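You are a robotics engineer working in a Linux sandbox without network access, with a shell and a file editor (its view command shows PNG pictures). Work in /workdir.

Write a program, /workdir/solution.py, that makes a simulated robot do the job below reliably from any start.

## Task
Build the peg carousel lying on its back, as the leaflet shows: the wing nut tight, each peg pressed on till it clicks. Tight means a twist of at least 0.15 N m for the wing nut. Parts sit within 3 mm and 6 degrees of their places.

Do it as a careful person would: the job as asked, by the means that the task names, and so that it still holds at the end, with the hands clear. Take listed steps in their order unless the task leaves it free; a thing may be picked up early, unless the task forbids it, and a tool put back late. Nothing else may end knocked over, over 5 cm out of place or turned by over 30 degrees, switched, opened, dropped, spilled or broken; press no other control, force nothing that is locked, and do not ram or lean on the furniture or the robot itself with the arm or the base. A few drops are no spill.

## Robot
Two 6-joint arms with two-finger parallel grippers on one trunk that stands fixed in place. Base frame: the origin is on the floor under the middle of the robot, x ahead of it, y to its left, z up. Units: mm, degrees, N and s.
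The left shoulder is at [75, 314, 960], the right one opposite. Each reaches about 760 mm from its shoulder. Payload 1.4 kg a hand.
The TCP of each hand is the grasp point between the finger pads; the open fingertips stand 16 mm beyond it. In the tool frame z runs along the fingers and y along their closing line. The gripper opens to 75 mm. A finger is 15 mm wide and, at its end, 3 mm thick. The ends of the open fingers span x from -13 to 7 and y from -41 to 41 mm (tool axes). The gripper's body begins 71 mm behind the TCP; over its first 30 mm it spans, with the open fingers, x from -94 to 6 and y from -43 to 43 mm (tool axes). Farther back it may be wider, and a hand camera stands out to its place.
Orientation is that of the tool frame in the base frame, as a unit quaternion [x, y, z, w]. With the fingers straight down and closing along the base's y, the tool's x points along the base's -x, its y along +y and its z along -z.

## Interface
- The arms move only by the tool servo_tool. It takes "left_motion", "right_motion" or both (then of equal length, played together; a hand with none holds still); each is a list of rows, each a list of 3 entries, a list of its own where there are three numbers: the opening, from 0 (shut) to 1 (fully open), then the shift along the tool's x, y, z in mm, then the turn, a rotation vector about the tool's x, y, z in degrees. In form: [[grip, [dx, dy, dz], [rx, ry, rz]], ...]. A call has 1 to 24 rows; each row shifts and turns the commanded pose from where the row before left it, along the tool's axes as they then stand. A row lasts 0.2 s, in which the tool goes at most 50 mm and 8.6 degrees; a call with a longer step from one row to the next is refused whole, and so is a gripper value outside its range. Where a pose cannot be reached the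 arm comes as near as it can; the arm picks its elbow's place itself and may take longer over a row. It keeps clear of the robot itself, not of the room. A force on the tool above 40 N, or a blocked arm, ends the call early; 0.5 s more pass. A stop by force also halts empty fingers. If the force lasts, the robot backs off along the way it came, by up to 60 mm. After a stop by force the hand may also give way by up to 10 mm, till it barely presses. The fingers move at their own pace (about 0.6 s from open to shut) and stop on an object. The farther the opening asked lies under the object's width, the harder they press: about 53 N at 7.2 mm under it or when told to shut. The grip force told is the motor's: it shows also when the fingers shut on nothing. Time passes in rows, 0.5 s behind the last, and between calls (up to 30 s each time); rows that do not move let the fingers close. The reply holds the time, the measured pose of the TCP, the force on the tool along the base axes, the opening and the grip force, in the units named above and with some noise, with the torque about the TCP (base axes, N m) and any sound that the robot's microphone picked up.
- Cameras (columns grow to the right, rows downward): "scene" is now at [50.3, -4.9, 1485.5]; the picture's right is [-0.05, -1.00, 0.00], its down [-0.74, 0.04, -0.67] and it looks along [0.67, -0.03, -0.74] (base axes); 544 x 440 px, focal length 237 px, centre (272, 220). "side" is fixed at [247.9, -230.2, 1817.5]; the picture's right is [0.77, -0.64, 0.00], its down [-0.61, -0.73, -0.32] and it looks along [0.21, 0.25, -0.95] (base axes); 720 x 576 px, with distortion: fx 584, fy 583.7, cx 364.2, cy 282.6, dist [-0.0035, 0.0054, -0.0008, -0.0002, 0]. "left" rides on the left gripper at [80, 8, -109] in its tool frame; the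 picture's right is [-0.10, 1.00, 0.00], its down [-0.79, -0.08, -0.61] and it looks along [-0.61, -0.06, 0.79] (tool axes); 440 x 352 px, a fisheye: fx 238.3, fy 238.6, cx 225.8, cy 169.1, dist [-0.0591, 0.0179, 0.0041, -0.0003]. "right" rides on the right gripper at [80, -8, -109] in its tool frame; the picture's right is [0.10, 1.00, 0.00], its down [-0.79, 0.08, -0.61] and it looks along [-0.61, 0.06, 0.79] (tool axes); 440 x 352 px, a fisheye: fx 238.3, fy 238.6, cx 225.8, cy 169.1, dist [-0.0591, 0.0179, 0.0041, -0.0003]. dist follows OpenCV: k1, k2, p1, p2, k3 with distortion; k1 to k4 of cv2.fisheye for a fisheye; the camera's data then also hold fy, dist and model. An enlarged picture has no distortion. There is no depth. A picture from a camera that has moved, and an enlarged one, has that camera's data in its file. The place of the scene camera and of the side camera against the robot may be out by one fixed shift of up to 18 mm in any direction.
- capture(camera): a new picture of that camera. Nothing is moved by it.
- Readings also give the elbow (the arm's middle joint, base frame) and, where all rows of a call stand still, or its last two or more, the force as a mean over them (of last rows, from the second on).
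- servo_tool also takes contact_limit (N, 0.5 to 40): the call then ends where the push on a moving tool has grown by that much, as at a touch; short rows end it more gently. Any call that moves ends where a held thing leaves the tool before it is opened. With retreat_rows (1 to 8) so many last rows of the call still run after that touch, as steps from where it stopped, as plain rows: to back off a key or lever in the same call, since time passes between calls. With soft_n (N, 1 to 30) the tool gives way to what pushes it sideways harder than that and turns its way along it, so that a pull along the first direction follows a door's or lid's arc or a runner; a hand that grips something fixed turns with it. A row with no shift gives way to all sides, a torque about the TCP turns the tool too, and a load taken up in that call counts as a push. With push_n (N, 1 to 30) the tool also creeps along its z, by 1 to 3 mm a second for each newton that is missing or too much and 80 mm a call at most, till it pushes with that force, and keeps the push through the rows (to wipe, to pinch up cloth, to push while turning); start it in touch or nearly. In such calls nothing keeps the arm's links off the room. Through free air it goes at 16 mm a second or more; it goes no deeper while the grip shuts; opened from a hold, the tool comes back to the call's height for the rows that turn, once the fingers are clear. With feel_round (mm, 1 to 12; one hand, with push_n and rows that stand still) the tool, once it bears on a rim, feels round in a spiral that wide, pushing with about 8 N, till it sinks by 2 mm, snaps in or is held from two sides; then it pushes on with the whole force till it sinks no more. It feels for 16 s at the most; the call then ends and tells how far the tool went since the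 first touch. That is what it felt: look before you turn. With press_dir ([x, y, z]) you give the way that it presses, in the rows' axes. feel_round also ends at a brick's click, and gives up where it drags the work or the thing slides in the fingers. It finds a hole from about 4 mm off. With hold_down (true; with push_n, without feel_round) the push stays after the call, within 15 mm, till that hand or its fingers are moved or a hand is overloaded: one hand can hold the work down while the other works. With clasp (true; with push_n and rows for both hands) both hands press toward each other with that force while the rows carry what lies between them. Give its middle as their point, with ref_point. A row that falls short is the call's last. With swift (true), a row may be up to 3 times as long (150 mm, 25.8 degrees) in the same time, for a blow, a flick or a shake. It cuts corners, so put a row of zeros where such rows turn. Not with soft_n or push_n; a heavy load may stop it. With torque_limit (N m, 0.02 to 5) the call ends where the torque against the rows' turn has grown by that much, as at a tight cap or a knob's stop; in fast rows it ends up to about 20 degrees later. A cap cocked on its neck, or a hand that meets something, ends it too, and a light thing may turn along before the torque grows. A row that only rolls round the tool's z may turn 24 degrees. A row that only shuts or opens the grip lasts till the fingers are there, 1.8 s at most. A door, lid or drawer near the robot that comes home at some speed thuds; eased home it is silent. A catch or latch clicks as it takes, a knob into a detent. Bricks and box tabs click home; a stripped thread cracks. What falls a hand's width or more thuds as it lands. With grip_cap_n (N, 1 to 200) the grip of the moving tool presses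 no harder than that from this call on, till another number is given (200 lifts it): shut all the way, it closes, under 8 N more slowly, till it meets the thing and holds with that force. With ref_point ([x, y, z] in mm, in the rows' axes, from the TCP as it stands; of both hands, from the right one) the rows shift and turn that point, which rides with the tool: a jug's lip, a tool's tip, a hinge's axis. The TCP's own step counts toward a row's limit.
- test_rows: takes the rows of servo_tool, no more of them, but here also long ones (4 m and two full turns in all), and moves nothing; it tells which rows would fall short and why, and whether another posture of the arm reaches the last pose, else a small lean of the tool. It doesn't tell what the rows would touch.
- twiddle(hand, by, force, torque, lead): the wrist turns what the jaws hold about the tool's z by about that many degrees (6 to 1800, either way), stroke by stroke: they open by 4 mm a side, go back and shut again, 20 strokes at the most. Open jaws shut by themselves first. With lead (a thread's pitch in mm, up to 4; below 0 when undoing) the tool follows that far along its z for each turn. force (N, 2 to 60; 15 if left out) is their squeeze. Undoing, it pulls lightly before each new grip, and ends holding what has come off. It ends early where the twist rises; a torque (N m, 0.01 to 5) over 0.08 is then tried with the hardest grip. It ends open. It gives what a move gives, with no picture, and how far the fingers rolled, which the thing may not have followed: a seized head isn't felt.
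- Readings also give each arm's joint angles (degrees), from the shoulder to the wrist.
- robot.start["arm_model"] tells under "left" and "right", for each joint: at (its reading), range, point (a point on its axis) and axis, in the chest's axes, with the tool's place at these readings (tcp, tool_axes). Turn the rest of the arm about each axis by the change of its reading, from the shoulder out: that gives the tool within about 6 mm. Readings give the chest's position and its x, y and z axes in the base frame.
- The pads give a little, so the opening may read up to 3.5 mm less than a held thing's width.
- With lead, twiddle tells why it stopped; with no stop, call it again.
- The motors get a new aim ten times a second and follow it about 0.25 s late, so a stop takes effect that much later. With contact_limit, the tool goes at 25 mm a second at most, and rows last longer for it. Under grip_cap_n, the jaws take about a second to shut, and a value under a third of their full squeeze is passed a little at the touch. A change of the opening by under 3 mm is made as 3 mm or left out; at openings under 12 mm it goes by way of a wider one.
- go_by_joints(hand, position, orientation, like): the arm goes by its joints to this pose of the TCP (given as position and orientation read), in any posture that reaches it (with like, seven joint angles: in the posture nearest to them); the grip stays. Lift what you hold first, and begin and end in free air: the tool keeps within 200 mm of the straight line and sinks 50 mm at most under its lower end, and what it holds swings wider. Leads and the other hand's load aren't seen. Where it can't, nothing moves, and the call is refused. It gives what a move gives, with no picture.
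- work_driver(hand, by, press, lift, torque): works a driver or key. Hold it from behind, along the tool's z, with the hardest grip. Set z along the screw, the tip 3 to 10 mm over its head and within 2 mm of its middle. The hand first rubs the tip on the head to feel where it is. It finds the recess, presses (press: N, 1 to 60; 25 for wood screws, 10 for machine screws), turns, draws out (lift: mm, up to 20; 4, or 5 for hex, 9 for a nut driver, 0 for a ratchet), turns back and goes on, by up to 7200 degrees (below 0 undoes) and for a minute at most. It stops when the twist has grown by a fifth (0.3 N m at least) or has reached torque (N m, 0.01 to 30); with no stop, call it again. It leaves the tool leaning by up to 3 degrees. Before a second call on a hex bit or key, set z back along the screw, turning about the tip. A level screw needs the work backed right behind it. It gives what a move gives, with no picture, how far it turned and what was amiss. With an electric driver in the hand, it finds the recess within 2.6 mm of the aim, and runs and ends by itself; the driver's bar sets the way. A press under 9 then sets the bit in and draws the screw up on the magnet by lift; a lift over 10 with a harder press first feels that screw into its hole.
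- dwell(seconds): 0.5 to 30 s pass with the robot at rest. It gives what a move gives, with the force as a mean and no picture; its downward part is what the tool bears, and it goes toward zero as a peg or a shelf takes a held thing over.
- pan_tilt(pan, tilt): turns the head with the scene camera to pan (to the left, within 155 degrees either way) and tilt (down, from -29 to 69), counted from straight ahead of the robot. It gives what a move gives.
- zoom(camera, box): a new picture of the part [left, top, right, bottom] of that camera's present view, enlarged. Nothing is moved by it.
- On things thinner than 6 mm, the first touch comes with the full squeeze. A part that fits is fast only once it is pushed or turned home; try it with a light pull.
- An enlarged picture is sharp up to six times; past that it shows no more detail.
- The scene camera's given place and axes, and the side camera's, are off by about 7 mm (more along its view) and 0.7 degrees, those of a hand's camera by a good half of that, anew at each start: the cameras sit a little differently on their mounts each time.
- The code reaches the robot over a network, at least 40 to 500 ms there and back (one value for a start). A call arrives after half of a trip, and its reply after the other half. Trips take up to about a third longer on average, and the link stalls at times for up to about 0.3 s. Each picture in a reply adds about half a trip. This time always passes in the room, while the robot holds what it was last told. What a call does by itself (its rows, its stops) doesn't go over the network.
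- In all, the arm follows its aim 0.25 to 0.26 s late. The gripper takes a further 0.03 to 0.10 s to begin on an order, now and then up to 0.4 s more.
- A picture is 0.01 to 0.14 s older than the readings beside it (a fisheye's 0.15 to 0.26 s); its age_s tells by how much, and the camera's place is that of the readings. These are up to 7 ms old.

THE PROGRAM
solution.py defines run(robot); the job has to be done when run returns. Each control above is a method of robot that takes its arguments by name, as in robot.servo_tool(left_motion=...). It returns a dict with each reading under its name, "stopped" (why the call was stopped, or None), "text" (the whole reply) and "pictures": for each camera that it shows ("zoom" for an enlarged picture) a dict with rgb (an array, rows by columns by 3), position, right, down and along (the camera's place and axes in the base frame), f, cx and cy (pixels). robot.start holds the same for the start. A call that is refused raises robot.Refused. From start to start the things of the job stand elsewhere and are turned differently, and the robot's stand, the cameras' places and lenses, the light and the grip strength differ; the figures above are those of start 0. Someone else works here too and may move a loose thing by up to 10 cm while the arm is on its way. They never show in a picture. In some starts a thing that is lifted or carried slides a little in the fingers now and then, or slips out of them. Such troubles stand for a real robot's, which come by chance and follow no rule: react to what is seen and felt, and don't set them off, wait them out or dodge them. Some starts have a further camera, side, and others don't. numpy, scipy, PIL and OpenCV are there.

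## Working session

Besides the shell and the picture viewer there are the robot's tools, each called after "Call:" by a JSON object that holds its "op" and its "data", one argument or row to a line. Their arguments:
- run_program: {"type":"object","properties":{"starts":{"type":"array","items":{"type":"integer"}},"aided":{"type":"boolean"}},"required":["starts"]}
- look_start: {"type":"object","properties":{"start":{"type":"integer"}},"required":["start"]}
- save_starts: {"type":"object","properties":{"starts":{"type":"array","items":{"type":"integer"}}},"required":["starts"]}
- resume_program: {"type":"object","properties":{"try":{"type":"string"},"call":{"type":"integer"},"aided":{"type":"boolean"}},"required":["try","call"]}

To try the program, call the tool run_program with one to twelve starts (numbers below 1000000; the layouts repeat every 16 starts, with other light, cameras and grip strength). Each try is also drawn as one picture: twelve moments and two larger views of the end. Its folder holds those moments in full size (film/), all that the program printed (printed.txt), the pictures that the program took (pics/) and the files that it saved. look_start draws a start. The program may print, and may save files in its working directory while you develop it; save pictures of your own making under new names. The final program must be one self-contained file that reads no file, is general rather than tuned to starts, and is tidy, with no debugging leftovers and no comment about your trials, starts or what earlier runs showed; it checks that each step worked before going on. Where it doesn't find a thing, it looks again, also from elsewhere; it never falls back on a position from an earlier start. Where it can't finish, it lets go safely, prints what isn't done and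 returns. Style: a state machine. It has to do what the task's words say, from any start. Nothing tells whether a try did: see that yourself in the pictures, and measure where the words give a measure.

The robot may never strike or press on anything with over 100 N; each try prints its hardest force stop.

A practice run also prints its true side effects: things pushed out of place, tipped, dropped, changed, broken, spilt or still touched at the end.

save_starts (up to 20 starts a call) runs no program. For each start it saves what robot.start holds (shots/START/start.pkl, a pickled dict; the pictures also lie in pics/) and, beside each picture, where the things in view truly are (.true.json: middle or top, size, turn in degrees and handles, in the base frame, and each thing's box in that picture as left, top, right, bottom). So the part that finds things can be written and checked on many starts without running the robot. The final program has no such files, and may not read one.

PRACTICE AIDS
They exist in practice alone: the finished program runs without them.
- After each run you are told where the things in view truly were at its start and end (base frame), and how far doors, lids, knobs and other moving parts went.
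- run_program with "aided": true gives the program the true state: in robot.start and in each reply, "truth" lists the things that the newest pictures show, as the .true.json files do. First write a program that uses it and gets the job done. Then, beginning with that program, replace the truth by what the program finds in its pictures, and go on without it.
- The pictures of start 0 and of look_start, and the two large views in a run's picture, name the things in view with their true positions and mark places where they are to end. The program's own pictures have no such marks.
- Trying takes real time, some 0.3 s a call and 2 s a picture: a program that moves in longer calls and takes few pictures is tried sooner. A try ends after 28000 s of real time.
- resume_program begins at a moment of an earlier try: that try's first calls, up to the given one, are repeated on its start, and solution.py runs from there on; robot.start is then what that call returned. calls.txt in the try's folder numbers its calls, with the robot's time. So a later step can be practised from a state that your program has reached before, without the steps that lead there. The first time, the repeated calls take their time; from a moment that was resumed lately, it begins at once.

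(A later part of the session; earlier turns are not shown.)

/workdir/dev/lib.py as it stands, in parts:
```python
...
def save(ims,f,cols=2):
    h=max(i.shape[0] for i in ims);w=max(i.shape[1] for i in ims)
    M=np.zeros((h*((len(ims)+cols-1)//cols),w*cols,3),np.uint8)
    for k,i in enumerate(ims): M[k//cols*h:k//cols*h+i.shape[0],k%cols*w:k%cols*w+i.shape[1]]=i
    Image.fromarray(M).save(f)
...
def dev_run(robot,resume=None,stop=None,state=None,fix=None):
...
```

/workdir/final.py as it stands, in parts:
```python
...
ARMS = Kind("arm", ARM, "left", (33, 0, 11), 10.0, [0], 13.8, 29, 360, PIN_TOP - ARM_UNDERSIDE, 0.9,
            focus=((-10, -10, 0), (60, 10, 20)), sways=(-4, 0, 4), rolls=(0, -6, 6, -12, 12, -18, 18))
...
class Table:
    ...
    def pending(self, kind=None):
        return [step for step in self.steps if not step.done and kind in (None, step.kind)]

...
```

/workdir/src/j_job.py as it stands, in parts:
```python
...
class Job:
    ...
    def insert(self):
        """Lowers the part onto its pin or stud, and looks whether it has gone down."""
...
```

```bash
cd /workdir && cat src/f_hand.py src/i_table.py
```

```text
# ---------------------------------------------------------------------------------------------
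# One arm with its gripper and camera. Its joints are soft, stick within a band round their
# aim, and read a few degrees off; `band` and `chain` hold what has been learned about that.
# ---------------------------------------------------------------------------------------------
FULL_OPENING = 75.0
FRICTION_BAND = np.array([0.3, 1.3, 0.8, 0.6, 0.7, 0.6])
STIFFNESS = np.radians([80.0, 80.0, 80.0, 10.0, 10.0, 10.0])
MOST_LAG = np.array([6.0, 22.0, 22.0, 30.0, 14.0, 9.0])
SHOULDER = np.eye(6)[1]
PARKED = np.array([55.0, 0.0, 100.0, 80.0, 0.0, 0.0])
ZERO_DOUBT = np.array([0.4, 1.2, 1.2, 3.0, 2.0, 1.2])
ZERO_DRIFT = np.array([0.0, 0.08, 0.08, 0.15, 0.15, 0.05])
LEVEL_NOISE = np.array([0.7, 0.4, 0.4])


class Trouble(Exception):
    """A step did not go as it should."""


class Hand:
    def __init__(self, robot, side):
        self.robot, self.side = robot, side
        self.chain = self.nominal = Chain(robot.start["arm_model"][side]["point"][0])
        self.lens = robot.start["pictures"][side]
        self.doubt = np.diag(ZERO_DOUBT ** 2)
        self.band = np.array([FRICTION_BAND, FRICTION_BAND])
        self.clicked = False
        self.note(robot.start)
        self.aim = self.read
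        self.levelled_at = self.joints
        self.opening = FULL_OPENING
        self.mount = inv(self.read) @ View(self.lens).camera
        self.mount_known = self.parked = False

    def note(self, reply):
        self.reply = reply  # dbg
        self.clicked |= any(sound in (reply.get("heard") or "") for sound in ("snap", "click"))
        self.read = pose(reply[self.side + "_position"],
                         Rotation.from_quat(reply[self.side + "_orientation"]).as_matrix())
        self.joints = self.nominal.inverse(self.read)
        self.width = reply[self.side + "_width"]
        self.force = np.array(reply.get(self.side + "_mean force", reply[self.side + "_force"]))  # dbg
        self.twist = reply[self.side + "_torque"][2]
        self.angles = reply[self.side + "_joint angles"]
        return reply

    @property
    def tool(self):
        """The best estimate of where the tool truly is."""
        return self.chain.forward(self.joints)

    def send(self, targets):
        """Plays joint targets, one row each."""
        aims = [self.aim]
        for target in targets:
            last, aim = aims[-1], self.nominal.forward(limited(target))
            count = int(row_share(last, aim) / 0.95) + 1
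            aims += [blend(last, aim, share) for share in np.arange(1, count + 1) / count]
        self.parked = False
        for first in range(0, len(aims) - 1, 24):
            way = aims[first:first + 25]
            steps = [inv(a) @ b for a, b in zip(way, way[1:])]
            rows = [[self.opening / FULL_OPENING, s[:3, 3].tolist(), rotvec(s).tolist()] for s in steps]
            reply = self.note(self.robot.servo_tool(**{self.side + "_motion": rows}))
            self.aim = way[-1]
            log_call(self)  # dbg
            if reply["stopped"]:
                self.aim = self.read
                raise Trouble(reply["stopped"])
            if np.any(np.abs(self.nominal.inverse(self.aim) - self.joints) > MOST_LAG):
                self.aim = self.read
                self.reset_aim()
                raise Trouble("the arm does not follow its aim")

    def move(self, commands, pace=0.7, load=None):
        """Follows joint commands in short rows, aiming ahead of them by the friction and any load."""
        steps = [self.joints]
        for command in commands:
            for count in itertools.count(1):
                between = np.linspace(steps[-1], command, count + 1)
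                way = [self.chain.forward(q) for q in between]
                if all(row_share(a, b) < pace for a, b in zip(way, way[1:])):
                    break
            steps += list(between[1:])
        lead, targets = np.zeros(6), []
        for last, step in zip(steps, steps[1:]):
            lead = np.clip(lead + 4 * (step - last), -FRICTION_BAND, FRICTION_BAND)
            targets.append(step + lead + (self.give(step, *load) if load else 0))
        self.send(targets + [targets[-1], targets[-1] - lead])

    def nudge(self, step):
        """Turns joints by small angles with a pulse that just overcomes their friction."""
        start, which = self.joints, (np.int32(step > 0), np.arange(6))
        pulse = start + step + np.sign(step) * self.band[which]
        self.send([pulse, pulse, start + step])
        short = np.sign(step) * (start + step - self.joints)
        self.band[which] = np.clip(self.band[which] + 0.5 * short, 0.3 * FRICTION_BAND, 2.2 * FRICTION_BAND)

    def steer(self, goal, tolerance, point=(0, 0, 0)):
        """Brings a point of the tool close to its goal, the last bit with the wrist alone.

        What is left is an error in the direction in which the shoulder moves the point."""
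        for _ in range(14):
            error = self.chain.inverse(goal) - self.joints
            levers = self.chain.levers(self.joints, point)[:3]
            miss = apply(goal, point) - apply(self.tool, point)
            step = error * (np.abs(error) > (np.inf,) * 5 + (0.4 + tolerance / 2,))
            lower, step[3], step[4] = np.linalg.solve(levers[:, [1, 3, 4]], miss - levers @ step)
            lean = np.hypot((error - step)[1:4].sum() - lower, (error - step)[4])
            trace("  steer", miss, lower, lean, step[3:])  # dbg
            if lean > 0.8 + tolerance / 2 or abs(lower) > 0.22 + tolerance / 20:
                step = error * (np.abs(error) > (0.15, 0.15, 0.2, 0.3, 0.3, 0.4))
            elif np.linalg.norm(levers @ step) > tolerance or step[5]:
                step[3:5] *= np.linalg.norm(levers * step, axis=0)[3:5] > tolerance / 2
            else:
                break
            self.nudge(step)

    def relax(self):
        """Aims at where the joints are, so that the tool neither presses nor pulls."""
        self.send([self.joints])

    def give(self, joints, point, force):
        """How far the joints must be aimed past their places for a point of the tool to exert this force."""
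        return force @ self.chain.levers(joints, point)[:3] / np.radians(1000) / STIFFNESS

    def pressing(self, T, point, force):
        """The pose to aim at for a point of the tool to press down with this force."""
        joints = self.chain.inverse(T)
        return self.chain.forward(joints + self.give(joints, point, -force * UP))

    def grip(self, opening):
        self.opening = min(opening, FULL_OPENING)
        self.send([self.nominal.inverse(self.aim)] * 2)

    def line(self, *goals):
        """Joint commands for straight moves through these poses."""
        commands = []
        for start, goal in zip((self.tool,) + goals, goals):
            count = int(row_share(start, goal) / 0.6) + 1
            commands += [self.chain.inverse(blend(start, goal, share)) for share in np.arange(1, count + 1) / count]
        return commands

    def raised(self, T, height):
        return self.chain.within_reach(shifted(T, UP * max(0.0, height - T[2, 3])))

    def rise(self, height):
        """Joint commands that go straight up, the fingers leaning only as late as the reach demands."""
        start = self.tool
        return self.line(*(self.raised(start, z) for z in np.linspace(start[2, 3], max(height, start[2, 3]), 4)))

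    def route(self, goal, height):
        """Joint commands that go up to a height, across by the joints, and down to the goal."""
        commands = self.rise(height)
        down = [self.chain.inverse(self.raised(goal, z)) for z in np.linspace(max(height, goal[2, 3]), goal[2, 3], 4)]
        for q in np.linspace(commands[-1], down[0], int(np.abs(down[0] - commands[-1]).max() / 15) + 2)[1:]:
            commands.append(self.chain.inverse(self.raised(self.chain.forward(q), height)))
        return commands + down[1:]

    def reset_aim(self):
        """Makes the commanded pose known again, which drifts over many rows. For free air only."""
        place = self.read
        self.note(self.robot.go_by_joints(hand=self.side, position=place[:3, 3].tolist(),
                                          orientation=Rotation.from_matrix(place[:3, :3]).as_quat().tolist(),
                                          like=list(self.angles)))
        self.aim = place
        trace("reset", self.joints - self.nominal.inverse(place), self.reply["clock"])  # dbg

    def park(self, height):
        """Moves the hand out of the head's view, open unless it holds something."""
        if not self.parked:
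            self.opening = FULL_OPENING * bool(self.opening)
            self.move(self.route(self.chain.forward(PARKED * (np.sign(self.chain.base[1]), 1, 1, 1, 1, 1)), height))
            self.parked = True

    def look(self, points):
        """An enlarged picture that holds these points."""
        camera = self.tool @ self.mount
        reply = self.robot.zoom(camera=self.side, box=zoom_box(self.lens, apply(inv(camera), points)))
        view = View(reply["pictures"]["zoom"], camera)
        view.screens = [(PALM, self.tool)] + [(finger, self.tool @ pose((0, side * self.width / 2, 0)))
                                              for side, finger in FINGERS.items()]
        return view

    def find_fingers(self):
        """Corrects the camera's place on the hand by where its picture shows the open fingers."""
        view = self.look(apply(self.tool, [(6, y, z) for y in (-55, 55) for z in (30, -45)]))
        view.screens = []
        fit = fit_shape(view, OPEN_FINGERS, self.tool, (4, 4, 4, 0.3, 0.3, 0.3), reaches=(30, 20, 12, 8, 5, 3))
        if fit.good(0.6):
            self.mount, self.mount_known = inv(fit.T) @ view.camera, fit.share > 0.8
        trace("mount", self.mount[:3, 3], fit.share)  # dbg

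    def level_by(self, fit, z):
        """Learns the joints' zero errors from a fitted part that is known to stand upright at height z."""
        seen = inv(self.tool) @ fit.T

        def misfit(zero):
            T = Chain(self.nominal.base, zero).forward(self.joints) @ seen
            return np.r_[T[2, 3] - z, np.degrees(T[:2, 2])]

        R = fit.T[:3, :3]
        pick = np.zeros((3, 6))
        pick[0, :3], pick[1, 3:], pick[2, 3:] = R[2], R[1], -R[0]
        noise = 3 * pick @ fit.spread @ pick.T + np.diag(LEVEL_NOISE ** 2)
        moved = min(np.abs(self.joints - self.levelled_at).max() / 40, 1.0)
        self.doubt += np.diag(ZERO_DRIFT ** 2) * moved
        zero = self.chain.zero
        J = np.array([misfit(zero + step) - misfit(zero) for step in np.eye(6)]).T
        gain = self.doubt @ J.T @ np.linalg.inv(J @ self.doubt @ J.T + noise)
        self.chain = Chain(self.nominal.base, zero - gain @ misfit(zero))
        self.doubt = (np.eye(6) - gain @ J) @ self.doubt
        self.levelled_at = self.joints
        return self.tool @ seen


def row_share(a, b):
    """How much of the longest row of servo_tool the step from pose a to pose b takes."""
    step = inv(a) @ b
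    turn = np.degrees(np.arccos(np.clip((np.trace(step[:3, :3]) - 1) / 2, -1, 1)))
    return max(np.linalg.norm(step[:3, 3]) / 50, turn / 8.6)


# ---------------------------------------------------------------------------------------------
# What is known of the things on the table
# ---------------------------------------------------------------------------------------------
MOST_HEAD_ERROR = 36.0


class Part:
    def __init__(self, kind, T):
        self.kind, self.T = kind, T


class Table:
    def __init__(self, robot):
        self.robot = robot
        self.steps = leaflet_steps()
        self.hub, self.loose, self.swings, self.trays, self.edge = None, [], {}, [], None
        self.head_error, self.head_errors = np.zeros(3), []
        self.arms = [step for step in self.steps if step.kind is ARMS]
        self.nut = next(step for step in self.steps if step.kind is NUTS)
        self.tight, self.unseen, self.awkward, self.lens = False, [], [], None

    def pending(self, kind=None):
        return [step for step in self.steps if not step.done and kind in (None, step.kind)]

    def riders(self, but=None):
        return [(step.kind.shape, step.place) for step in self.steps if step.done and step is not but]

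    def carousel(self):
        return Loaded(HUB, self.riders())

    def built(self, but=None):
        return [(HUB, self.hub)] + [(shape, self.hub @ T) for shape, T in self.riders(but)]

    def strewn(self, but=None):
        return [(part.kind.shape, part.T) for part in self.loose if part is not but]

    def handle(self):
        """What the hub is held by to move it, and where on the hub that is."""
        return (WINGS, self.nut.place) if self.nut.done else (HUBS, pose())

    def floor_at(self, place):
        return TRAY_Z if tray_gap(self.trays, place) < 0 else TABLE_Z

    def picture(self, xs, ys):
        """An enlarged picture of a part of the table, from the head."""
        corners = np.array(list(itertools.product(xs, ys, (TABLE_Z, TABLE_Z + 60)))) - self.head_error
        box = zoom_box(self.lens, apply(inv(View(self.lens).camera), corners))
        view = View(self.robot.zoom(camera="scene", box=box)["pictures"]["zoom"])
        view.camera = shifted(view.camera, self.head_error)
        return view

    def survey(self, in_hand, close_views=()):
        """Finds the things in the head's pictures and any others. Tells whether the next step has what it needs."""
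        self.robot.pan_tilt(pan=0, tilt=58)
        self.lens = self.robot.capture(camera="scene")["pictures"]["scene"]
        whole = self.picture((120, 720), (-540, 540))
        rise = (whole.camera[2, 3] - TABLE_Z) * (1 / find_trays(whole)[1] - 1) * UP
        self.head_error, whole.camera = self.head_error + rise, shifted(whole.camera, rise)
        self.trays, self.edge = find_trays(whole)[0], find_table_edge(whole)
        middle, left, right = (self.picture((230, 690), ys) for ys in ((-210, 210), (90, 500), (-500, -90)))
        hubs = (spot_hub(view, self.carousel()) for view in (middle, left, right, *close_views))
        self.hub, self.loose, self.swings = next((hub for hub in hubs if hub is not None), None), [], {}
        if self.hub is None:
            return False
        self.check_seats(in_hand)
        for kind in (PEGS, DISCS, NUTS, ARMS):
            views = ([left, middle, right] if kind is ARMS else [right, middle, left]) + list(close_views)
            wanted = len(self.pending(kind)) - (kind is in_hand)
            unseen = [step for step in self.unseen if step.kind is kind]
            found = spot(views, kind.shape, wanted + len(unseen), self.floor_at, self.built() + self.strewn())
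            self.loose += [Part(kind, upright(T, self.floor_at(apply(T, kind.shape.middle)))) for T in found]
            for step in unseen[:max(0, len(found) - wanted)]:
                step.done = False
        self.tight &= self.nut.done
        for view in (middle, left, right):  # dbg
            show(view, self.built() + self.strewn(), "survey", index=True)  # dbg
        for view in close_views:  # dbg
            show(view, self.built() + self.strewn(), "close", index=True)  # dbg
        return all(step.kind in [in_hand] + [part.kind for part in self.loose] for step in self.pending()[:1])

    def check_seats(self, in_hand):
        """Notes mounted parts that are not to be seen, a part that has fallen into its seat, and the
        angles by which the arms are swung aside in their slots."""
        view = self.picture(*(self.hub[:2, 3, None] + (-140, 140)))
        hub = fit_shape(view, self.carousel(), self.hub, (4, 4, 5, 1, 1, 2), reaches=(10,) + NARROW).T

        def seated(step):
            others = [(Loaded(HUB, self.riders(step)), hub)]
            starts = [hub @ step.place @ flat(0, 0, 0, yaw) for yaw in step.kind.sways]
            return max(fit_shape(view, step.kind.shape, T, (2, 2, 1.5, 0.5, 0.5, 3), others, NARROW).merit()
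                       for T in starts)

        self.unseen = [step for step in self.steps if step.done and seated(step) < 0.45]
        trace("seated", [(int(step.done), round(seated(step), 2)) for step in self.steps])  # dbg
        show(view, [(self.carousel(), hub)], "seats")  # dbg
        for step in self.pending()[:1]:
            step.done = step.kind not in (PEGS, in_hand) and seated(step) > 0.65
        for arm in self.arms if self.nut.done else ():
            others = [(Loaded(HUB, self.riders(arm)), hub)]
            fit = max((fit_shape(view, ARM, hub @ arm.seat @ flat(0, 0, 0, swing), (0.4, 0.5, 0.2, 0.2, 0.2, 3), others,
                                 NARROW) for swing in (-2.5, 0, 2.5)), key=Fit.merit)
            if fit.good(0.25):
                self.swings[arm] = np.degrees(apply(inv(hub @ arm.seat) @ fit.T, (ARM_STUD, 0, 0))[1] / ARM_STUD)
        trace("swings", np.array([self.swings.get(arm, np.nan) for arm in self.arms]))  # dbg

    def correct(self, by):
        """Takes in how far from the head's sighting a hand has found a thing, and shifts the rest to match."""
        if np.linalg.norm((self.head_error + by)[:2]) < MOST_HEAD_ERROR:
            self.head_errors.append(self.head_error + by)
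            change = (np.median(self.head_errors[-3:], axis=0) - self.head_error) * (1, 1, 0)
            self.head_error, self.edge = self.head_error + change, self.edge + change[0]
            self.trays = [shifted(tray, change) for tray in self.trays]
            for part in self.loose:
                part.T = shifted(part.T, change)
```

```bash
cd /workdir && cat dev/lib.py; cat dev/t_path.py; python dev/t_path.py 053_start180 268 296
```

```text
import glob as _g
import pickle,json,time,os,sys,traceback
from PIL import Image
for _f in sorted(_g.glob('/workdir/src/[a-y]_*.py')): exec(compile(open(_f).read(),_f,'exec'))
np.set_printoptions(precision=1,suppress=True,linewidth=200,legacy='1.25')
def load(f):
    p=json.load(open(f[:-4]+'.json')); p['rgb']=np.array(Image.open(f).convert('RGB')); return View(p)
def draw(v,items,scale=1.5,others=()):
    im=cv2.resize(v.rgb,None,fx=scale,fy=scale,interpolation=cv2.INTER_CUBIC).clip(0,255).astype(np.uint8)
    for sh,T in items:
        e=Edges(v,sh,T,[o for o in list(items)+list(others) if o[1] is not T],most=300)
        if not len(e.point): continue
        px,t,a=e.locate(v,T); tg,_,s=e.search(v,T,3)
        ok=(np.linalg.norm(tg-px,axis=1)<1.3)&(s>0.1)
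        for p,o in zip(px,ok):
            cv2.circle(im,tuple((((p+0.5)*scale-0.5)*16).astype(int)),10,(0,0,255) if o else (255,0,0),-1,cv2.LINE_AA,4)
    return im
def save(ims,f,cols=2):
    h=max(i.shape[0] for i in ims);w=max(i.shape[1] for i in ims)
    M=np.zeros((h*((len(ims)+cols-1)//cols),w*cols,3),np.uint8)
    for k,i in enumerate(ims): M[k//cols*h:k//cols*h+i.shape[0],k%cols*w:k%cols*w+i.shape[1]]=i
    Image.fromarray(M).save(f)
DBG={'n':0,'calls':[],'log':None,'clock':0,'robot':None}
def trace(*a):
    s=' '.join(f'{x:.2f}' if isinstance(x,(float,np.floating)) else str(x) for x in a)
    if DBG['log'] is None: print(s); return
    DBG['log'].write(f"[{DBG['robot'].n}] {s}\n"); DBG['log'].flush()
def unload(L): return [(s2,T@T2) for s,T in L for s2,T2 in getattr(s,'things',[(s,np.eye(4))])]
def show(v,items,tag='',others=(),index=False):
    if DBG['log'] is None: return
    n=DBG['robot'].n
    pickle.dump(dict(pic=DBG['robot'].pics,camera=v.camera,screens=[T for s,T in v.screens],tag=tag,items=[(NAMES[id(getattr(s,'bare',s))],T) for s,T in items],others=[(NAMES[id(s)],T) for s,T in unload(others)+[x for i in items for x in unload([i])[1:]]],
        f=v.f,centre=v.centre,rgb=cv2.imencode('.png',v.rgb.astype(np.uint8))[1]),open(next(f for k in range(99) for f in [f'dbg_{n:04d}_{k}.pkl'] if not os.path.exists(f)),'wb'))
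SHAPES=dict(hub=HUB,arm=ARM,disc=DISC,nut=NUT,peg=PEG); NAMES={id(v):k for k,v in SHAPES.items()}
def unshow(f):
    d=pickle.load(open(f,'rb')); C=d['camera']
    v=View(dict(rgb=cv2.imdecode(d['rgb'],1),f=d['f'],cx=d['centre'][0]+0.5,cy=d['centre'][1]+0.5,position=C[:3,3],right=C[:3,0],down=C[:3,1],along=C[:3,2]))
    v.screens=list(zip([PALM,FINGERS[-1],FINGERS[1]],d['screens']))
    return v,[(SHAPES[n],T) for n,T in d['items']],[(SHAPES[n],T) for n,T in d['others']],d['tag']
def log_call(h):
    r=h.reply
    DBG['calls'].append((DBG['robot'].n,h.side,h.joints,h.nominal.inverse(h.aim),np.array(r.get(h.side+'_mean force',h.force)),np.array(r[h.side+'_torque']),h.width,h.chain.zero))
    extra={k:v for k,v in r.items() if not k.startswith(('left','right','chest','head','clock','text','pictures','truth','stops so','stopped'))}
    known=('left','right','chest','head','clock','stops so')
    lines=[l for l in r['text'].split('\n') if not l.startswith(known)]
    if lines or extra: trace('   !!',lines,extra)
class Spy:
    def __init__(s,robot):
        s.r=robot; s.n=0; s.pics=0; s.Refused=robot.Refused; s.start=dict(robot.start)
        if 'arm_model' not in s.start or 'left' not in s.start.get('pictures',{}):
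            s.start['arm_model']=pickle.load(open('/workdir/shots/0/start.pkl','rb'))['arm_model']
            s.start['pictures']={c:robot.capture(camera=c)['pictures'][c] for c in ('left','right','scene')}; s.n=3
    def __getattr__(s,k):
        def f(**kw):
            s.n+=1; r=getattr(s.r,k)(**kw)
            if r.get('truth'): DBG['truth']=r['truth']
            return r
        return f
def debug_run(robot,fn):
    DBG['robot']=Spy(robot); DBG['log']=open('log.txt','w'); t=time.time()
    try: fn(DBG['robot'])
    finally:
        pickle.dump(DBG['calls'],open('calls.pkl','wb')); print('real %.0f s, cpu %.0f s'%(time.time()-t,time.process_time()))

KINDS={k:v for k,v in globals().items() if isinstance(v,(Kind,Shape))}
class _P(pickle.Pickler):
    def persistent_id(s,o):
        if isinstance(o,Spy): return 'robot'
        for k,v in KINDS.items():
            if o is v: return k
        if isinstance(o,dict) and 'rgb' in o and 'dist' in o: return ('lens',{k:v for k,v in o.items() if k!='rgb'},o['rgb'].shape)
        if isinstance(o,dict) and 'pictures' in o: return ('reply',)
class _U(pickle.Unpickler):
    def persistent_load(s,k):
        if k=='robot': return DBG['robot']
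        if isinstance(k,tuple): return dict(k[1],rgb=np.zeros(k[2],np.uint8)) if k[0]=='lens' else {}
        return KINDS[k]
def checkpoint(job,state):
    if DBG['log'] is None: return
    _P(open(f"ck_{DBG['robot'].n:04d}.pkl",'wb')).dump((job,state.__name__))
    pickle.dump(DBG['calls'],open('calls.pkl','wb'))
    swings()
    stop=DBG.get('stop')
    if stop and stop(job,state.__name__): raise SystemExit
def dev_run(robot,resume=None,stop=None,state=None,fix=None):
    DBG['stop']=stop; DBG['log']=open('log.txt','w'); t=time.time()
    if resume:
        DBG['robot']=spy=Spy.__new__(Spy); spy.r=robot; spy.pics=0; spy.Refused=robot.Refused; spy.start=robot.start; spy.n=resume[1]
        job,name=_U(open(_g.glob(f'/workdir/runs/{resume[0]}*/ck_{resume[1]:04d}.pkl')[0],'rb')).load()
    else:
        DBG['robot']=Spy(robot); job=Job(DBG['robot']); name='survey'
    try:
        if fix: fix(job)
        DBG['state']=getattr(job,state or name); job.run()
    except SystemExit: pass
    except Exception: traceback.print_exc(limit=-3)
    finally:
        pickle.dump(DBG['calls'],open('calls.pkl','wb')); print('real %.0f s, cpu %.0f s'%(time.time()-t,time.process_time()))

def true_poses():
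    T=DBG.get('truth') or []
    if isinstance(T,dict): T=T.get('things',[t for v in T.values() if isinstance(v,dict) for t in v.get('things',[])])
    out=[]
    for t in T:
        c=np.array(t['centre']); n=t['name']
        if n=='carousel hub': out.append((HUB,flat(*(c-37*heading(t['yaw']+90))[:2],740,t['yaw']+60),t))
        elif n=='carousel arm': out.append((ARM,flat(*c,t['yaw'])@pose((-48.75,0,-14)),t))
        elif n in('locking disc','wing nut','swivel peg'):
            sh={'locking disc':DISC,'wing nut':NUT,'swivel peg':PEG}[n]; out.append((sh,flat(*c,t['yaw'])@pose(-sh.middle),t))
    return out
def true_offset(job):
    P=true_poses(); st=job.step; me=job.hand.tool@job.held
    held=[p for p in P if p[0] is st.kind.shape]
    if not held: return ''
    h=min(held,key=lambda p:np.linalg.norm((p[1]-me)[:3,3])-2*min(p[1][2,3]-745,10))
    if st.carrier: seats=[T@pose((96,0,ARM_TOP)) for s,T,t in P if s is ARM]
    else: seats=[T@st.seat for s,T,t in P if s is HUB]
    if not seats: return ''
    seat=min(seats,key=lambda T:apart(T,h[1]))
    return f"TRUE {job.seat[:3,:3].T@(h[1]-seat)[:3,3]} tilt {h[2]['tilt']}"


def swings():
    P=true_poses(); hubs=[T for s,T,t in P if s is HUB]
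    if not hubs: return
    H=hubs[0]; out={}
    for s,T,t in P:
        if s is ARM and apart(T,H)<26 and T[2,3]<743:
            y=yaw_of(inv(H)@T); k=int(round(y/60))*60; out[k%360]=y-k
    line='SWING hub %.0f %.0f %.0f | '%(H[0,3],H[1,3],yaw_of(H))+' '.join('%3.0f'%out[k] if k in out else '  .' for k in SLOT_ORDER)+' | nut '+' '.join('%.0f z%.0f'%(yaw_of(inv(H)@T),T[2,3]) for s,T,t in P if s is NUT and apart(T,H)<6)
    if line!=DBG.get('swing'): trace(line)
    DBG['swing']=line
import sys,glob,pickle; sys.path.insert(0,'/workdir/dev')
import lib; from lib import *
np.set_printoptions(precision=1,suppress=True,linewidth=200)
d=glob.glob(f'/workdir/runs/{sys.argv[1]}*')[0]; lo,hi=int(sys.argv[2]),int(sys.argv[3])
ck=sorted(f for f in glob.glob(d+'/ck_*.pkl') if int(f[-8:-4])<=lo)[-1]
job,name=lib._U(open(ck,'rb')).load()
for n,side,j,a,F,M,w,z in pickle.load(open(d+'/calls.pkl','rb')):
    if lo<=n<=hi:
        h=job.hands[side]; T=Chain(h.nominal.base,z).forward(j); A=Chain(h.nominal.base,z).forward(a)
        print(n,side[0],T[:3,3],'aim-',(A-T)[:3,3],'z',T[:3,2].round(2).tolist(),'j',j,'F',F,'w',w,'gap %.0f'%trunk_gap(T))Traceback (most recent call last):
  File "/workdir/dev/t_path.py", line 5, in <module>
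    ck=sorted(f for f in glob.glob(d+'/ck_*.pkl') if int(f[-8:-4])<=lo)[-1]
       ~~~~~~~~~~~~~~~~~~~~~~~~~~~~~~~~~~~~~~~~~~~~~~~~~~~~~~~~~~~~~~~~^^^^
IndexError: list index out of range
```

```bash
cd /workdir && cat > solution.py <<'E'
import sys; sys.path.insert(0,'/workdir/dev')
from lib import *
def run(robot):
    dev_run(robot, stop=lambda job,name: not job.table.pending(ARMS))
E
ls runs/053_start180/pics | sed -n '620,690p' | tr '\n' ' '; ls runs/053_start180/film
```

```text
00_0s.png
01_44s.png
02_84s.png
03_108s.png
04_152s.png
05_223s.png
06_310s.png
07_432s.png
08_574s.png
09_674s.png
10_753s.png
11_824s.png
```

Call:
{"op": "run_program", "data": {
  "starts": [180],
  "aided": true
}}

```text
start 180: the program ran to its end; ended at 477 s after 336 calls; force stops 0; side effects: none; picture: runs/054_start180/film.png
truly, at the start (base frame, mm): carousel hub middle [621.0, -77.0, 761.0], turned -98.0 degrees; carousel arm middle [417.0, 230.0, 758.0], turned -90.0 degrees; carousel arm middle [460.0, 230.0, 758.0], turned -90.0 degrees; carousel arm middle [503.0, 230.0, 758.0], turned -90.0 degrees; carousel arm middle [546.0, 230.0, 758.0], turned -90.0 degrees; carousel arm middle [589.0, 230.0, 758.0], turned -90.0 degrees; carousel arm middle [632.0, 230.0, 758.0], turned -90.0 degrees; locking disc middle [600.0, -320.0, 749.0], turned -90.0 degrees; swivel peg middle [440.0, -295.0, 781.0], turned -90.0 degrees; swivel peg middle [440.0, -370.0, 781.0], turned -90.0 degrees; swivel peg middle [440.0, -445.0, 781.0], turned -90.0 degrees; swivel peg middle [510.0, -295.0, 781.0], turned -90.0 degrees; swivel peg middle [510.0, -370.0, 781.0], turned -90.0 degrees; swivel peg middle [510.0, -445.0, 781.0], turned -90.0 degrees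; wing nut middle [600.0, -425.0, 755.0], turned -90.0 degrees; arm tray middle [525.0, 230.0, 746.0], turned -90.0 degrees
truly, at the end (base frame, mm): carousel hub middle [418.0, -14.0, 761.0], turned 31.0 degrees; carousel arm middle [498.0, -79.0, 754.0], turned -29.0 degrees; carousel arm middle [377.0, -12.0, 754.0], turned 151.0 degrees; carousel arm middle [437.0, 24.0, 754.0], turned 90.0 degrees; carousel arm middle [497.0, -10.0, 754.0], turned 30.0 degrees; carousel arm middle [441.0, -115.0, 754.0], turned -86.0 degrees; carousel arm middle [378.0, -81.0, 754.0], turned -148.0 degrees; locking disc middle [600.0, -320.0, 749.0], turned -90.0 degrees; swivel peg middle [440.0, -295.0, 781.0], turned -90.0 degrees; swivel peg middle [440.0, -370.0, 781.0], turned -90.0 degrees; swivel peg middle [440.0, -445.0, 781.0], turned -90.0 degrees; swivel peg middle [510.0, -295.0, 781.0], turned -90.0 degrees; swivel peg middle [510.0, -370.0, 781.0], turned -90.0 degrees; swivel peg middle [510.0, -445.0, 781.0], turned -90.0 degrees; wing nut middle [600.0, -425.0, 755.0], turned -90.0 degrees; peg tray middle [525.0, -370.0, 746.0], turned -90.0 degrees
real 278 s, cpu 44 s
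```

```bash
cd /workdir && cp final_053.py solution.py; grep -n -E "STATE|grasp|width|TROUBLE|sight" runs/054_start180/log.txt | tail -60
```

```text
158:[141] STATE plan
161:[141] STATE fetch
163:[144] sight 0.96 266 raw [ 3.4 -0.9 -1.4] now [ 3.5 -1.1] -1.36 zero [-0.   1.7  0.4 -6.2 -0.2  1.7]
164:[144] grasp arm [551.4 274.4] 3.32 29 [  0. -28.   0.]
166:[146] sight 0.92 265 raw [-0.5  0.5 -1.7] now [-0.3  0.4] 0.10 zero [-0.   1.4  0.3 -6.  -0.2  1.7]
172:[151] grasp error [ 0.1 -0.4 -0.1] [ 0.1 -0.9 -0.2]
173:[152] width 12.90
174:[152] STATE carry
175:[153] STATE look_down
180:[157] STATE align
219:[187] STATE insert
226:[191] STATE release
229:[195] STATE plan
231:[195] STATE fetch
233:[198] sight 0.97 244 raw [-0.5  2.   0.6] now [-0.5  1.9] -1.69 zero [-0.   1.7  0.4 -5.9 -0.3  1.8]
234:[198] grasp arm [417.9 276.6] 4.60 29 [0. 0. 0.]
237:[201] sight 0.94 252 raw [-0.4  0.7  1.3] now [-0.3  0.4] 0.10 zero [-0.   1.6  0.2 -5.9 -0.2  1.8]
241:[204] grasp error [-0.1 -1.7  1.7] [ 0.5  0.1 -0. ]
242:[205] width 13.30
243:[205] STATE carry
244:[206] STATE look_down
249:[210] STATE align
261:[219] STATE insert
267:[223] STATE release
270:[227] STATE plan
272:[230] STATE locate
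274:[235] sight 0.71 824 raw [2.8 8.1 0.4] now [3.3 7. ] 1.41 zero [-0.   0.   0.2  2.3  1.8 -0.4]
275:[235] STATE shift_hub
276:[235] shift right [437.9 -46.1] -31.86 to [444. -45.] 93.14 grasp [0. 0. 0.]
278:[238] sight 0.56 737 raw [-1.  -0.2  0.1] now [-1.  -0.2] 0.04 zero [-0.   0.   0.2  2.3  1.8 -0.4]
282:[241] grasp error [ 0.5 -0.4  0. ] [ 0.4 -0.5 -0.4]
283:[242] width 6.80
284:[248] sight 0.72 719 raw [ 0.4 -0.1  0.3] now [ 1.  -0.4] -0.18 zero [-0.   0.1  0.2  2.3  2.1 -0.1]
286:[248] STATE plan
289:[250] STATE locate
291:[255] sight 0.76 721 raw [-1.1 -5.9  1.6] now [-0.7 -4.4] -1.27 zero [ 0.   1.7  0.6 -6.  -0.4  1.9]
292:[255] STATE fetch
294:[258] sight 0.94 273 raw [-1.1 -4.7 -2.7] now [-0.8 -5. ] -1.86 zero [ 0.   1.5  0.6 -6.  -0.2  1.9]
295:[258] grasp arm [593.1 273.5] 6.40 29 [ 11.8 -27.9   2.9]
298:[261] sight 0.82 273 raw [ 0.1 -0.1 -1.9] now [ 0.5 -0.1] -0.13 zero [ 0.   1.3  0.7 -6.1 -0.1  2. ]
306:[268] grasp error [-0.6  1.1 -0.7] [-0.5 -0.5 -0.1]
307:[269] width 13.30
308:[269] STATE carry
309:[270] STATE look_down
314:[274] STATE align
324:[281] STATE insert
330:[285] STATE release
333:[289] STATE plan
335:[289] STATE fetch
337:[292] sight 0.96 293 raw [ 1.4 -2.1 -3.1] now [ 1.5 -2.4] -1.29 zero [ 0.   1.5  0.6 -6.2 -0.2  2. ]
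338:[292] grasp arm [638.4 273.9] 14.88 29 [18.  -7.9  1.3]
340:[294] sight 0.93 316 raw [ 2.2 -0.6 -2.6] now [ 2.4 -0.8] -0.08 zero [ 0.   1.5  0.7 -6.6 -0.2  1.9]
353:[306] grasp error [-0.3  0.3 -1.4] [ 0.4 -0.8 -0.2]
354:[307] width 12.90
355:[307] STATE carry
356:[308] STATE look_down
361:[312] STATE align
383:[328] STATE insert
389:[332] STATE release
392:[336] STATE plan
```

```bash
cd /workdir && ls runs/053_start180/pics | grep png | sed -n '95,135p' | tr '\n' ' '; cat runs/053_start180/pics/320_*.json | head -50
```

```text
315_zoom.png 318_zoom.png 320_zoom.png 335_scene.png 336_zoom.png 337_zoom.png 338_zoom.png 339_zoom.png 340_zoom.png 344_zoom.png 345_zoom.png 348_zoom.png 359_zoom.png 366_zoom.png 367_zoom.png 370_zoom.png 371_zoom.png 372_zoom.png 377_scene.png 378_zoom.png 379_zoom.png 380_zoom.png 381_zoom.png 382_zoom.png 386_zoom.png 387_zoom.png 390_zoom.png 392_zoom.png 407_zoom.png 408_zoom.png 409_zoom.png 421_zoom.png 422_zoom.png 438_zoom.png 439_zoom.png 451_zoom.png 452_zoom.png 465_zoom.png 466_zoom.png 474_zoom.png 475_zoom.png {"position": [605.5, 327.0, 893.3], "right": [0.9692, -0.0975, 0.2263], "down": [-0.2141, -0.7878, 0.5775], "along": [0.1219, -0.6081, -0.7844], "f": 563.8, "cx": 222.2, "cy": 307.9, "age_s": 0.162}
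```

```bash
cd /workdir && python -c "
from PIL import Image
d='runs/053_start180/'
ims=[Image.open(d+f).convert('RGB') for f in ('pics/320_zoom.png','film/07_432s.png','pics/338_zoom.png')]
print([i.size for i in ims])
W=sum(i.width for i in ims);H=max(i.height for i in ims)
M=Image.new('RGB',(W,H));x=0
for i in ims: M.paste(i,(x,0));x+=i.width
M.save('v/a.png')
"; python dev/t_path.py 054_start180 290 308; sed -n 339,353p runs/054_start180/log.txt
```

```text
[(440, 440), (640, 400), (544, 440)]
290 l [614.1 255.  818.8] aim- [ 1.  -2.3  2.2] z [0.3, -0.13, -0.94] j [-7.1 60.7 37.9 66.8  5.7 79. ] F [ 0.9 -0.5  0.2] w 29.9 gap 353
293 l [621.6 248.1 787. ] aim- [ 4.2 -1.8  3.7] z [0.29, -0.14, -0.95] j [-7.6 67.1 32.6 66.5  5.8 79.4] F [-7.   0.9  0.1] w 29.9 gap 361
295 l [637.4 244.2 786.3] aim- [-5.2 -0.5 -7.8] z [0.32, -0.14, -0.94] j [-7.7 71.5 24.6 68.5  5.8 79.7] F [0.3 1.  1.7] w 29.9 gap 370
296 l [636.9 245.2 785.2] aim- [-5.5 -0.2 -6.1] z [0.32, -0.14, -0.94] j [-7.7 71.5 24.8 68.4  5.8 79.8] F [-0.9  0.   0. ] w 29.9 gap 370
297 l [636.4 245.  785. ] aim- [-4.4 -0.9 -5.5] z [0.32, -0.14, -0.94] j [-7.7 71.4 25.1 68.3  5.7 79.8] F [ 1.3 -0.3  0.9] w 29.9 gap 369
298 l [631.1 245.7 775.1] aim- [ 0.8 -0.1  3.4] z [0.3, -0.14, -0.94] j [-7.7 72.  25.8 68.2  5.6 79.8] F [ 1.5 -0.3 -0.7] w 29.9 gap 368
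299 l [631.1 246.8 775.4] aim- [ 1.3 -1.3  3.4] z [0.3, -0.14, -0.94] j [-7.6 71.6 26.5 67.8  5.6 79.7] F [ 2.2  0.1 -0.1] w 29.9 gap 368
300 l [630.6 245.9 775.5] aim- [ 1.5 -1.3  2.9] z [0.3, -0.14, -0.94] j [-7.7 71.7 26.3 68.   5.6 79.8] F [ 3.3  0.  -0.6] w 29.9 gap 368
301 l [630.3 243.8 775. ] aim- [0.1 0.1 0.2] z [0.3, -0.15, -0.94] j [-7.7 71.7 26.2 68.1  6.3 79.8] F [ 2.  -0.1  0. ] w 29.9 gap 368
302 l [632.1 245.1 775.9] aim- [ 0.4 -0.4  2.7] z [0.3, -0.14, -0.94] j [-7.7 72.2 25.2 68.5  5.9 79.8] F [-2.   0.9 -0.3] w 29.9 gap 369
303 l [633.6 243.7 767. ] aim- [ 3.1 -2.1 -2.6] z [0.29, -0.14, -0.95] j [-7.8 75.  21.4 70.1  5.8 79.7] F [-2.5  0.9  0.5] w 29.9 gap 372
304 l [634.1 243.6 761.9] aim- [ 2.7 -2.   2.5] z [0.29, -0.14, -0.95] j [-7.9 75.9 20.7 70.   5.8 79.7] F [-6.3  1.  -1.1] w 29.9 gap 373
305 l [638.6 242.1 765.8] aim- [-2.6 -0.4 -3.5] z [0.3, -0.15, -0.94] j [-7.8 76.2 19.4 70.   6.3 79.7] F [-0.4  0.5  0. ] w 29.9 gap 374
306 l [636.6 241.5 765.8] aim- [ 0.5  0.  -0.5] z [0.3, -0.16, -0.94] j [-7.7 75.8 20.1 70.1  6.8 79.7] F [0.9 0.2 0.5] w 29.9 gap 374
307 l [637.3 241.2 766.6] aim- [-0.3  0.3 -1.4] z [0.3, -0.15, -0.94] j [-7.8 76.  19.5 70.4  6.7 79.8] F [-0.1  0.5  0.2] w 12.9 gap 374
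308 l [394.9 -79.9 797.8] aim- [3.1 1.6 1. ] z [-0.12, -0.07, -0.99] j [-49.1  67.2  27.4  91.3   8.   98. ] F [-2.7  3.5 -0.7] w 12.9 gap 129
[293]   steer [ 4.2 -1.8  3.7] -0.30 0.38 [-0.8  0.4  0. ]
[294] sight 0.93 316 raw [ 2.2 -0.6 -2.6] now [ 2.4 -0.8] -0.08 zero [ 0.   1.5  0.7 -6.6 -0.2  1.9]
[295]   steer [-5.2 -0.5 -7.8] 0.66 0.45 [0.7 0.4 0. ]
[296]   steer [-4.7 -1.5 -6.7] 0.54 0.63 [0.7 0.7 0. ]
[297]   steer [-4.2 -1.3 -6.5] 0.54 0.46 [0.6 0.6 0. ]
[298]   steer [ 1.1 -2.   3.5] -0.38 0.35 [0.  0.6 0. ]
[299]   steer [ 1.1 -3.1  3.1] -0.35 0.73 [-0.  1.  0.]
[300]   steer [ 1.6 -2.2  3.1] -0.32 0.41 [-0.2  0.7  0. ]
[301]   steer [ 1.9 -0.1  3.6] -0.34 0.36 [-0.2 -0.1  0. ]
[302]   steer [ 0.1 -1.4  2.7] -0.31 0.46 [0.2 0.5 0. ]
[303]   steer [ 3.1 -2.1 -2.6] 0.37 0.56 [-1.1  0.6 -0. ]
[304]   steer [ 2.7 -2.   2.5] -0.21 0.51 [-0.5  0.5  0. ]
[305]   steer [-1.8 -0.5 -1.4] 0.08 0.84 [ 0.4  0.3 -0. ]
[306]   steer [ 0.2  0.1 -1.4] 0.16 0.96 [-0.2 -0.  -0. ]
[306] grasp error [-0.3  0.3 -1.4] [ 0.4 -0.8 -0.2]
```

View /workdir/v/a.png

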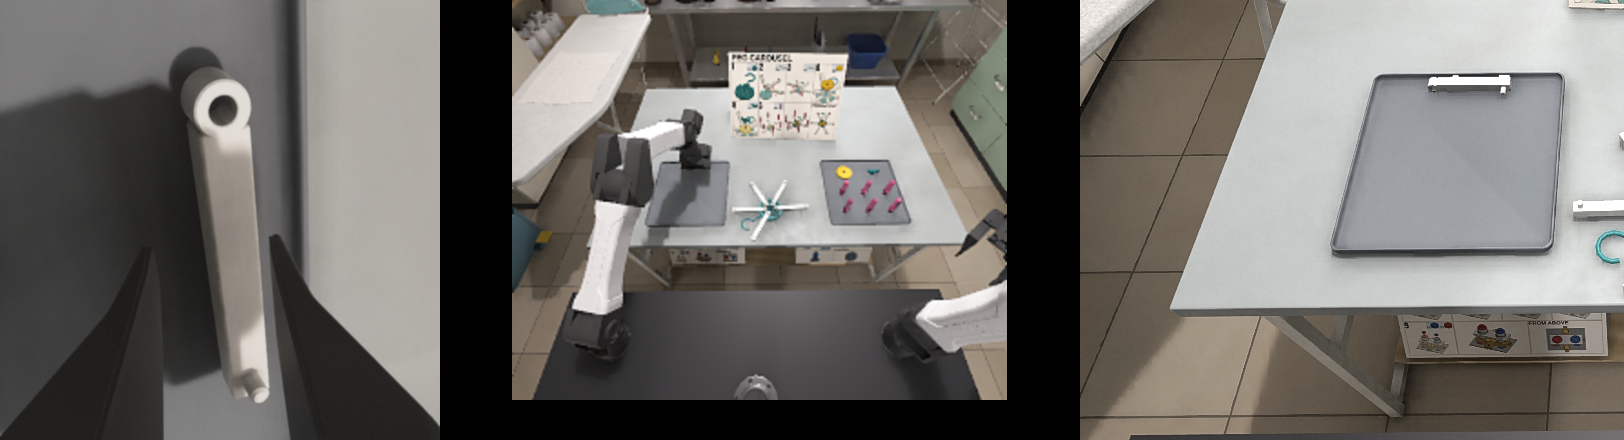

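```bash
cd /workdir && cat > solution.py <<'E'
def run(robot):
    s=robot.start
    print({k:v for k,v in s.items() if k.startswith('left')})
    r=robot.capture(camera='left')
    print([ (t['name'],t['centre'],t['yaw'],t['tilt']) for t in (r.get('truth') or []) if isinstance(t,dict)] or r.get('truth'))
    robot.zoom(camera='left',box=[140,100,320,300])
E
```

```text
(no output)
```

Call:
{"op": "resume_program", "data": {
  "try": "053_start180",
  "call": 291,
  "aided": true
}}

```text
start 180: the program ran to its end; ended at 431 s after 2 calls; force stops 0; side effects: pc arm5 is still touched; picture: runs/055_start180/film.png
truly, at the start (base frame, mm): carousel hub middle [621.0, -77.0, 761.0], turned -98.0 degrees; carousel arm middle [417.0, 230.0, 758.0], turned -90.0 degrees; carousel arm middle [460.0, 230.0, 758.0], turned -90.0 degrees; carousel arm middle [503.0, 230.0, 758.0], turned -90.0 degrees; carousel arm middle [546.0, 230.0, 758.0], turned -90.0 degrees; carousel arm middle [589.0, 230.0, 758.0], turned -90.0 degrees; carousel arm middle [632.0, 230.0, 758.0], turned -90.0 degrees; locking disc middle [600.0, -320.0, 749.0], turned -90.0 degrees; swivel peg middle [440.0, -295.0, 781.0], turned -90.0 degrees; swivel peg middle [440.0, -370.0, 781.0], turned -90.0 degrees; swivel peg middle [440.0, -445.0, 781.0], turned -90.0 degrees; swivel peg middle [510.0, -295.0, 781.0], turned -90.0 degrees; swivel peg middle [510.0, -370.0, 781.0], turned -90.0 degrees; swivel peg middle [510.0, -445.0, 781.0], turned -90.0 degrees; wing nut middle [600.0, -425.0, 755.0], turned -90.0 degrees; arm tray middle [525.0, 230.0, 746.0], turned -90.0 degrees
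truly, at the end (base frame, mm): carousel hub middle [427.0, -16.0, 761.0], turned 34.0 degrees; carousel arm middle [509.0, -79.0, 754.0], turned -29.0 degrees; carousel arm middle [386.0, -15.0, 754.0], turned 151.0 degrees; carousel arm middle [445.0, 22.0, 754.0], turned 91.0 degrees; carousel arm middle [506.0, -10.0, 754.0], turned 31.0 degrees; carousel arm middle [452.0, -116.0, 754.0], turned -86.0 degrees; carousel arm middle [627.0, 229.0, 760.0], turned -91.0 degrees; locking disc middle [600.0, -320.0, 749.0], turned -90.0 degrees; swivel peg middle [440.0, -295.0, 781.0], turned -90.0 degrees; swivel peg middle [440.0, -370.0, 781.0], turned -90.0 degrees; swivel peg middle [440.0, -445.0, 781.0], turned -90.0 degrees; swivel peg middle [510.0, -295.0, 781.0], turned -90.0 degrees; swivel peg middle [510.0, -370.0, 781.0], turned -90.0 degrees; swivel peg middle [510.0, -445.0, 781.0], turned -90.0 degrees; wing nut middle [600.0, -425.0, 755.0], turned -90.0 degrees; arm tray middle [525.0, 230.0, 746.0], turned -90.0 degrees
{'left_position': [644.8, 245.1, 773.6], 'left_orientation': [0.702, 0.699, 0.096, 0.095], 'left_force': [0.9, 0.5, 0.3], 'left_torque': [-0.02, -0.02, -0.02], 'left_width': 16.7, 'left_grip_force': 56.1, 'left_joint angles': [10.4, 77.4, 0.0, 29.1, 58.2, 92.8, -80.2], 'left_elbow': [333.0, 250.2, 1016.7], "left joints allow a turn about the tool's z of": [30.0, 0.0]}
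[('carousel hub', [427.0, -16.0, 761.0], 34.0, 0), ('carousel arm', [509.0, -79.0, 754.0], -29.0, 0), ('carousel arm', [386.0, -15.0, 754.0], 151.0, 0), ('carousel arm', [445.0, 22.0, 754.0], 91.0, 0), ('carousel arm', [506.0, -10.0, 754.0], 31.0, 0), ('carousel arm', [452.0, -116.0, 754.0], -86.0, 0), ('carousel arm', [627.0, 229.0, 760.0], -91.0, 108), ('locking disc', [600.0, -320.0, 749.0], -90.0, 0), ('swivel peg', [440.0, -295.0, 781.0], -90.0, 0), ('swivel peg', [440.0, -370.0, 781.0], -90.0, 0), ('swivel peg', [440.0, -445.0, 781.0], -90.0, 0), ('swivel peg', [510.0, -295.0, 781.0], -90.0, 0), ('swivel peg', [510.0, -370.0, 781.0], -90.0, 0), ('swivel peg', [510.0, -445.0, 781.0], -90.0, 0), ('wing nut', [600.0, -425.0, 755.0], -90.0, 0), ('arm tray', [525.0, 230.0, 746.0], -90.0, 0)]
```

Call:
{"op": "resume_program", "data": {
  "try": "053_start180",
  "call": 288,
  "aided": true
}}

```text
start 180: the program ran to its end; ended at 428 s after 2 calls; force stops 0; side effects: none; picture: runs/056_start180/film.png
truly, at the start (base frame, mm): carousel hub middle [621.0, -77.0, 761.0], turned -98.0 degrees; carousel arm middle [417.0, 230.0, 758.0], turned -90.0 degrees; carousel arm middle [460.0, 230.0, 758.0], turned -90.0 degrees; carousel arm middle [503.0, 230.0, 758.0], turned -90.0 degrees; carousel arm middle [546.0, 230.0, 758.0], turned -90.0 degrees; carousel arm middle [589.0, 230.0, 758.0], turned -90.0 degrees; carousel arm middle [632.0, 230.0, 758.0], turned -90.0 degrees; locking disc middle [600.0, -320.0, 749.0], turned -90.0 degrees; swivel peg middle [440.0, -295.0, 781.0], turned -90.0 degrees; swivel peg middle [440.0, -370.0, 781.0], turned -90.0 degrees; swivel peg middle [440.0, -445.0, 781.0], turned -90.0 degrees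; swivel peg middle [510.0, -295.0, 781.0], turned -90.0 degrees; swivel peg middle [510.0, -370.0, 781.0], turned -90.0 degrees; swivel peg middle [510.0, -445.0, 781.0], turned -90.0 degrees; wing nut middle [600.0, -425.0, 755.0], turned -90.0 degrees; arm tray middle [525.0, 230.0, 746.0], turned -90.0 degrees
truly, at the end (base frame, mm): carousel hub middle [427.0, -16.0, 761.0], turned 34.0 degrees; carousel arm middle [509.0, -79.0, 754.0], turned -29.0 degrees; carousel arm middle [386.0, -15.0, 754.0], turned 151.0 degrees; carousel arm middle [445.0, 22.0, 754.0], turned 91.0 degrees; carousel arm middle [506.0, -10.0, 754.0], turned 31.0 degrees; carousel arm middle [452.0, -116.0, 754.0], turned -86.0 degrees; carousel arm middle [619.0, 230.0, 751.0], turned -92.0 degrees; locking disc middle [600.0, -320.0, 749.0], turned -90.0 degrees; swivel peg middle [440.0, -295.0, 781.0], turned -90.0 degrees; swivel peg middle [440.0, -370.0, 781.0], turned -90.0 degrees; swivel peg middle [440.0, -445.0, 781.0], turned -90.0 degrees; swivel peg middle [510.0, -295.0, 781.0], turned -90.0 degrees; swivel peg middle [510.0, -370.0, 781.0], turned -90.0 degrees; swivel peg middle [510.0, -445.0, 781.0], turned -90.0 degrees; wing nut middle [600.0, -425.0, 755.0], turned -90.0 degrees; arm tray middle [525.0, 230.0, 746.0], turned -90.0 degrees
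{'left_position': [637.1, 246.4, 759.1], 'left_orientation': [0.703, 0.702, 0.084, 0.081], 'left_force': [-8.4, 2.2, 0.6], 'left_torque': [-0.05, -0.08, -0.03], 'left_width': 29.9, 'left_grip_force': 0.0, 'left_joint angles': [10.3, 78.7, 0.0, 29.3, 58.8, 92.6, -80.1], 'left_elbow': [334.0, 250.2, 1011.7], "left joints allow a turn about the tool's z of": [30.0, 0.0]}
[('carousel hub', [427.0, -16.0, 761.0], 34.0, 0), ('carousel arm', [509.0, -79.0, 754.0], -29.0, 0), ('carousel arm', [386.0, -15.0, 754.0], 151.0, 0), ('carousel arm', [445.0, 22.0, 754.0], 91.0, 0), ('carousel arm', [506.0, -10.0, 754.0], 31.0, 0), ('carousel arm', [452.0, -116.0, 754.0], -86.0, 0), ('carousel arm', [619.0, 230.0, 751.0], -92.0, 90), ('locking disc', [600.0, -320.0, 749.0], -90.0, 0), ('swivel peg', [440.0, -295.0, 781.0], -90.0, 0), ('swivel peg', [440.0, -370.0, 781.0], -90.0, 0), ('swivel peg', [440.0, -445.0, 781.0], -90.0, 0), ('swivel peg', [510.0, -295.0, 781.0], -90.0, 0), ('swivel peg', [510.0, -370.0, 781.0], -90.0, 0), ('swivel peg', [510.0, -445.0, 781.0], -90.0, 0), ('wing nut', [600.0, -425.0, 755.0], -90.0, 0), ('arm tray', [525.0, 230.0, 746.0], -90.0, 0)]
```

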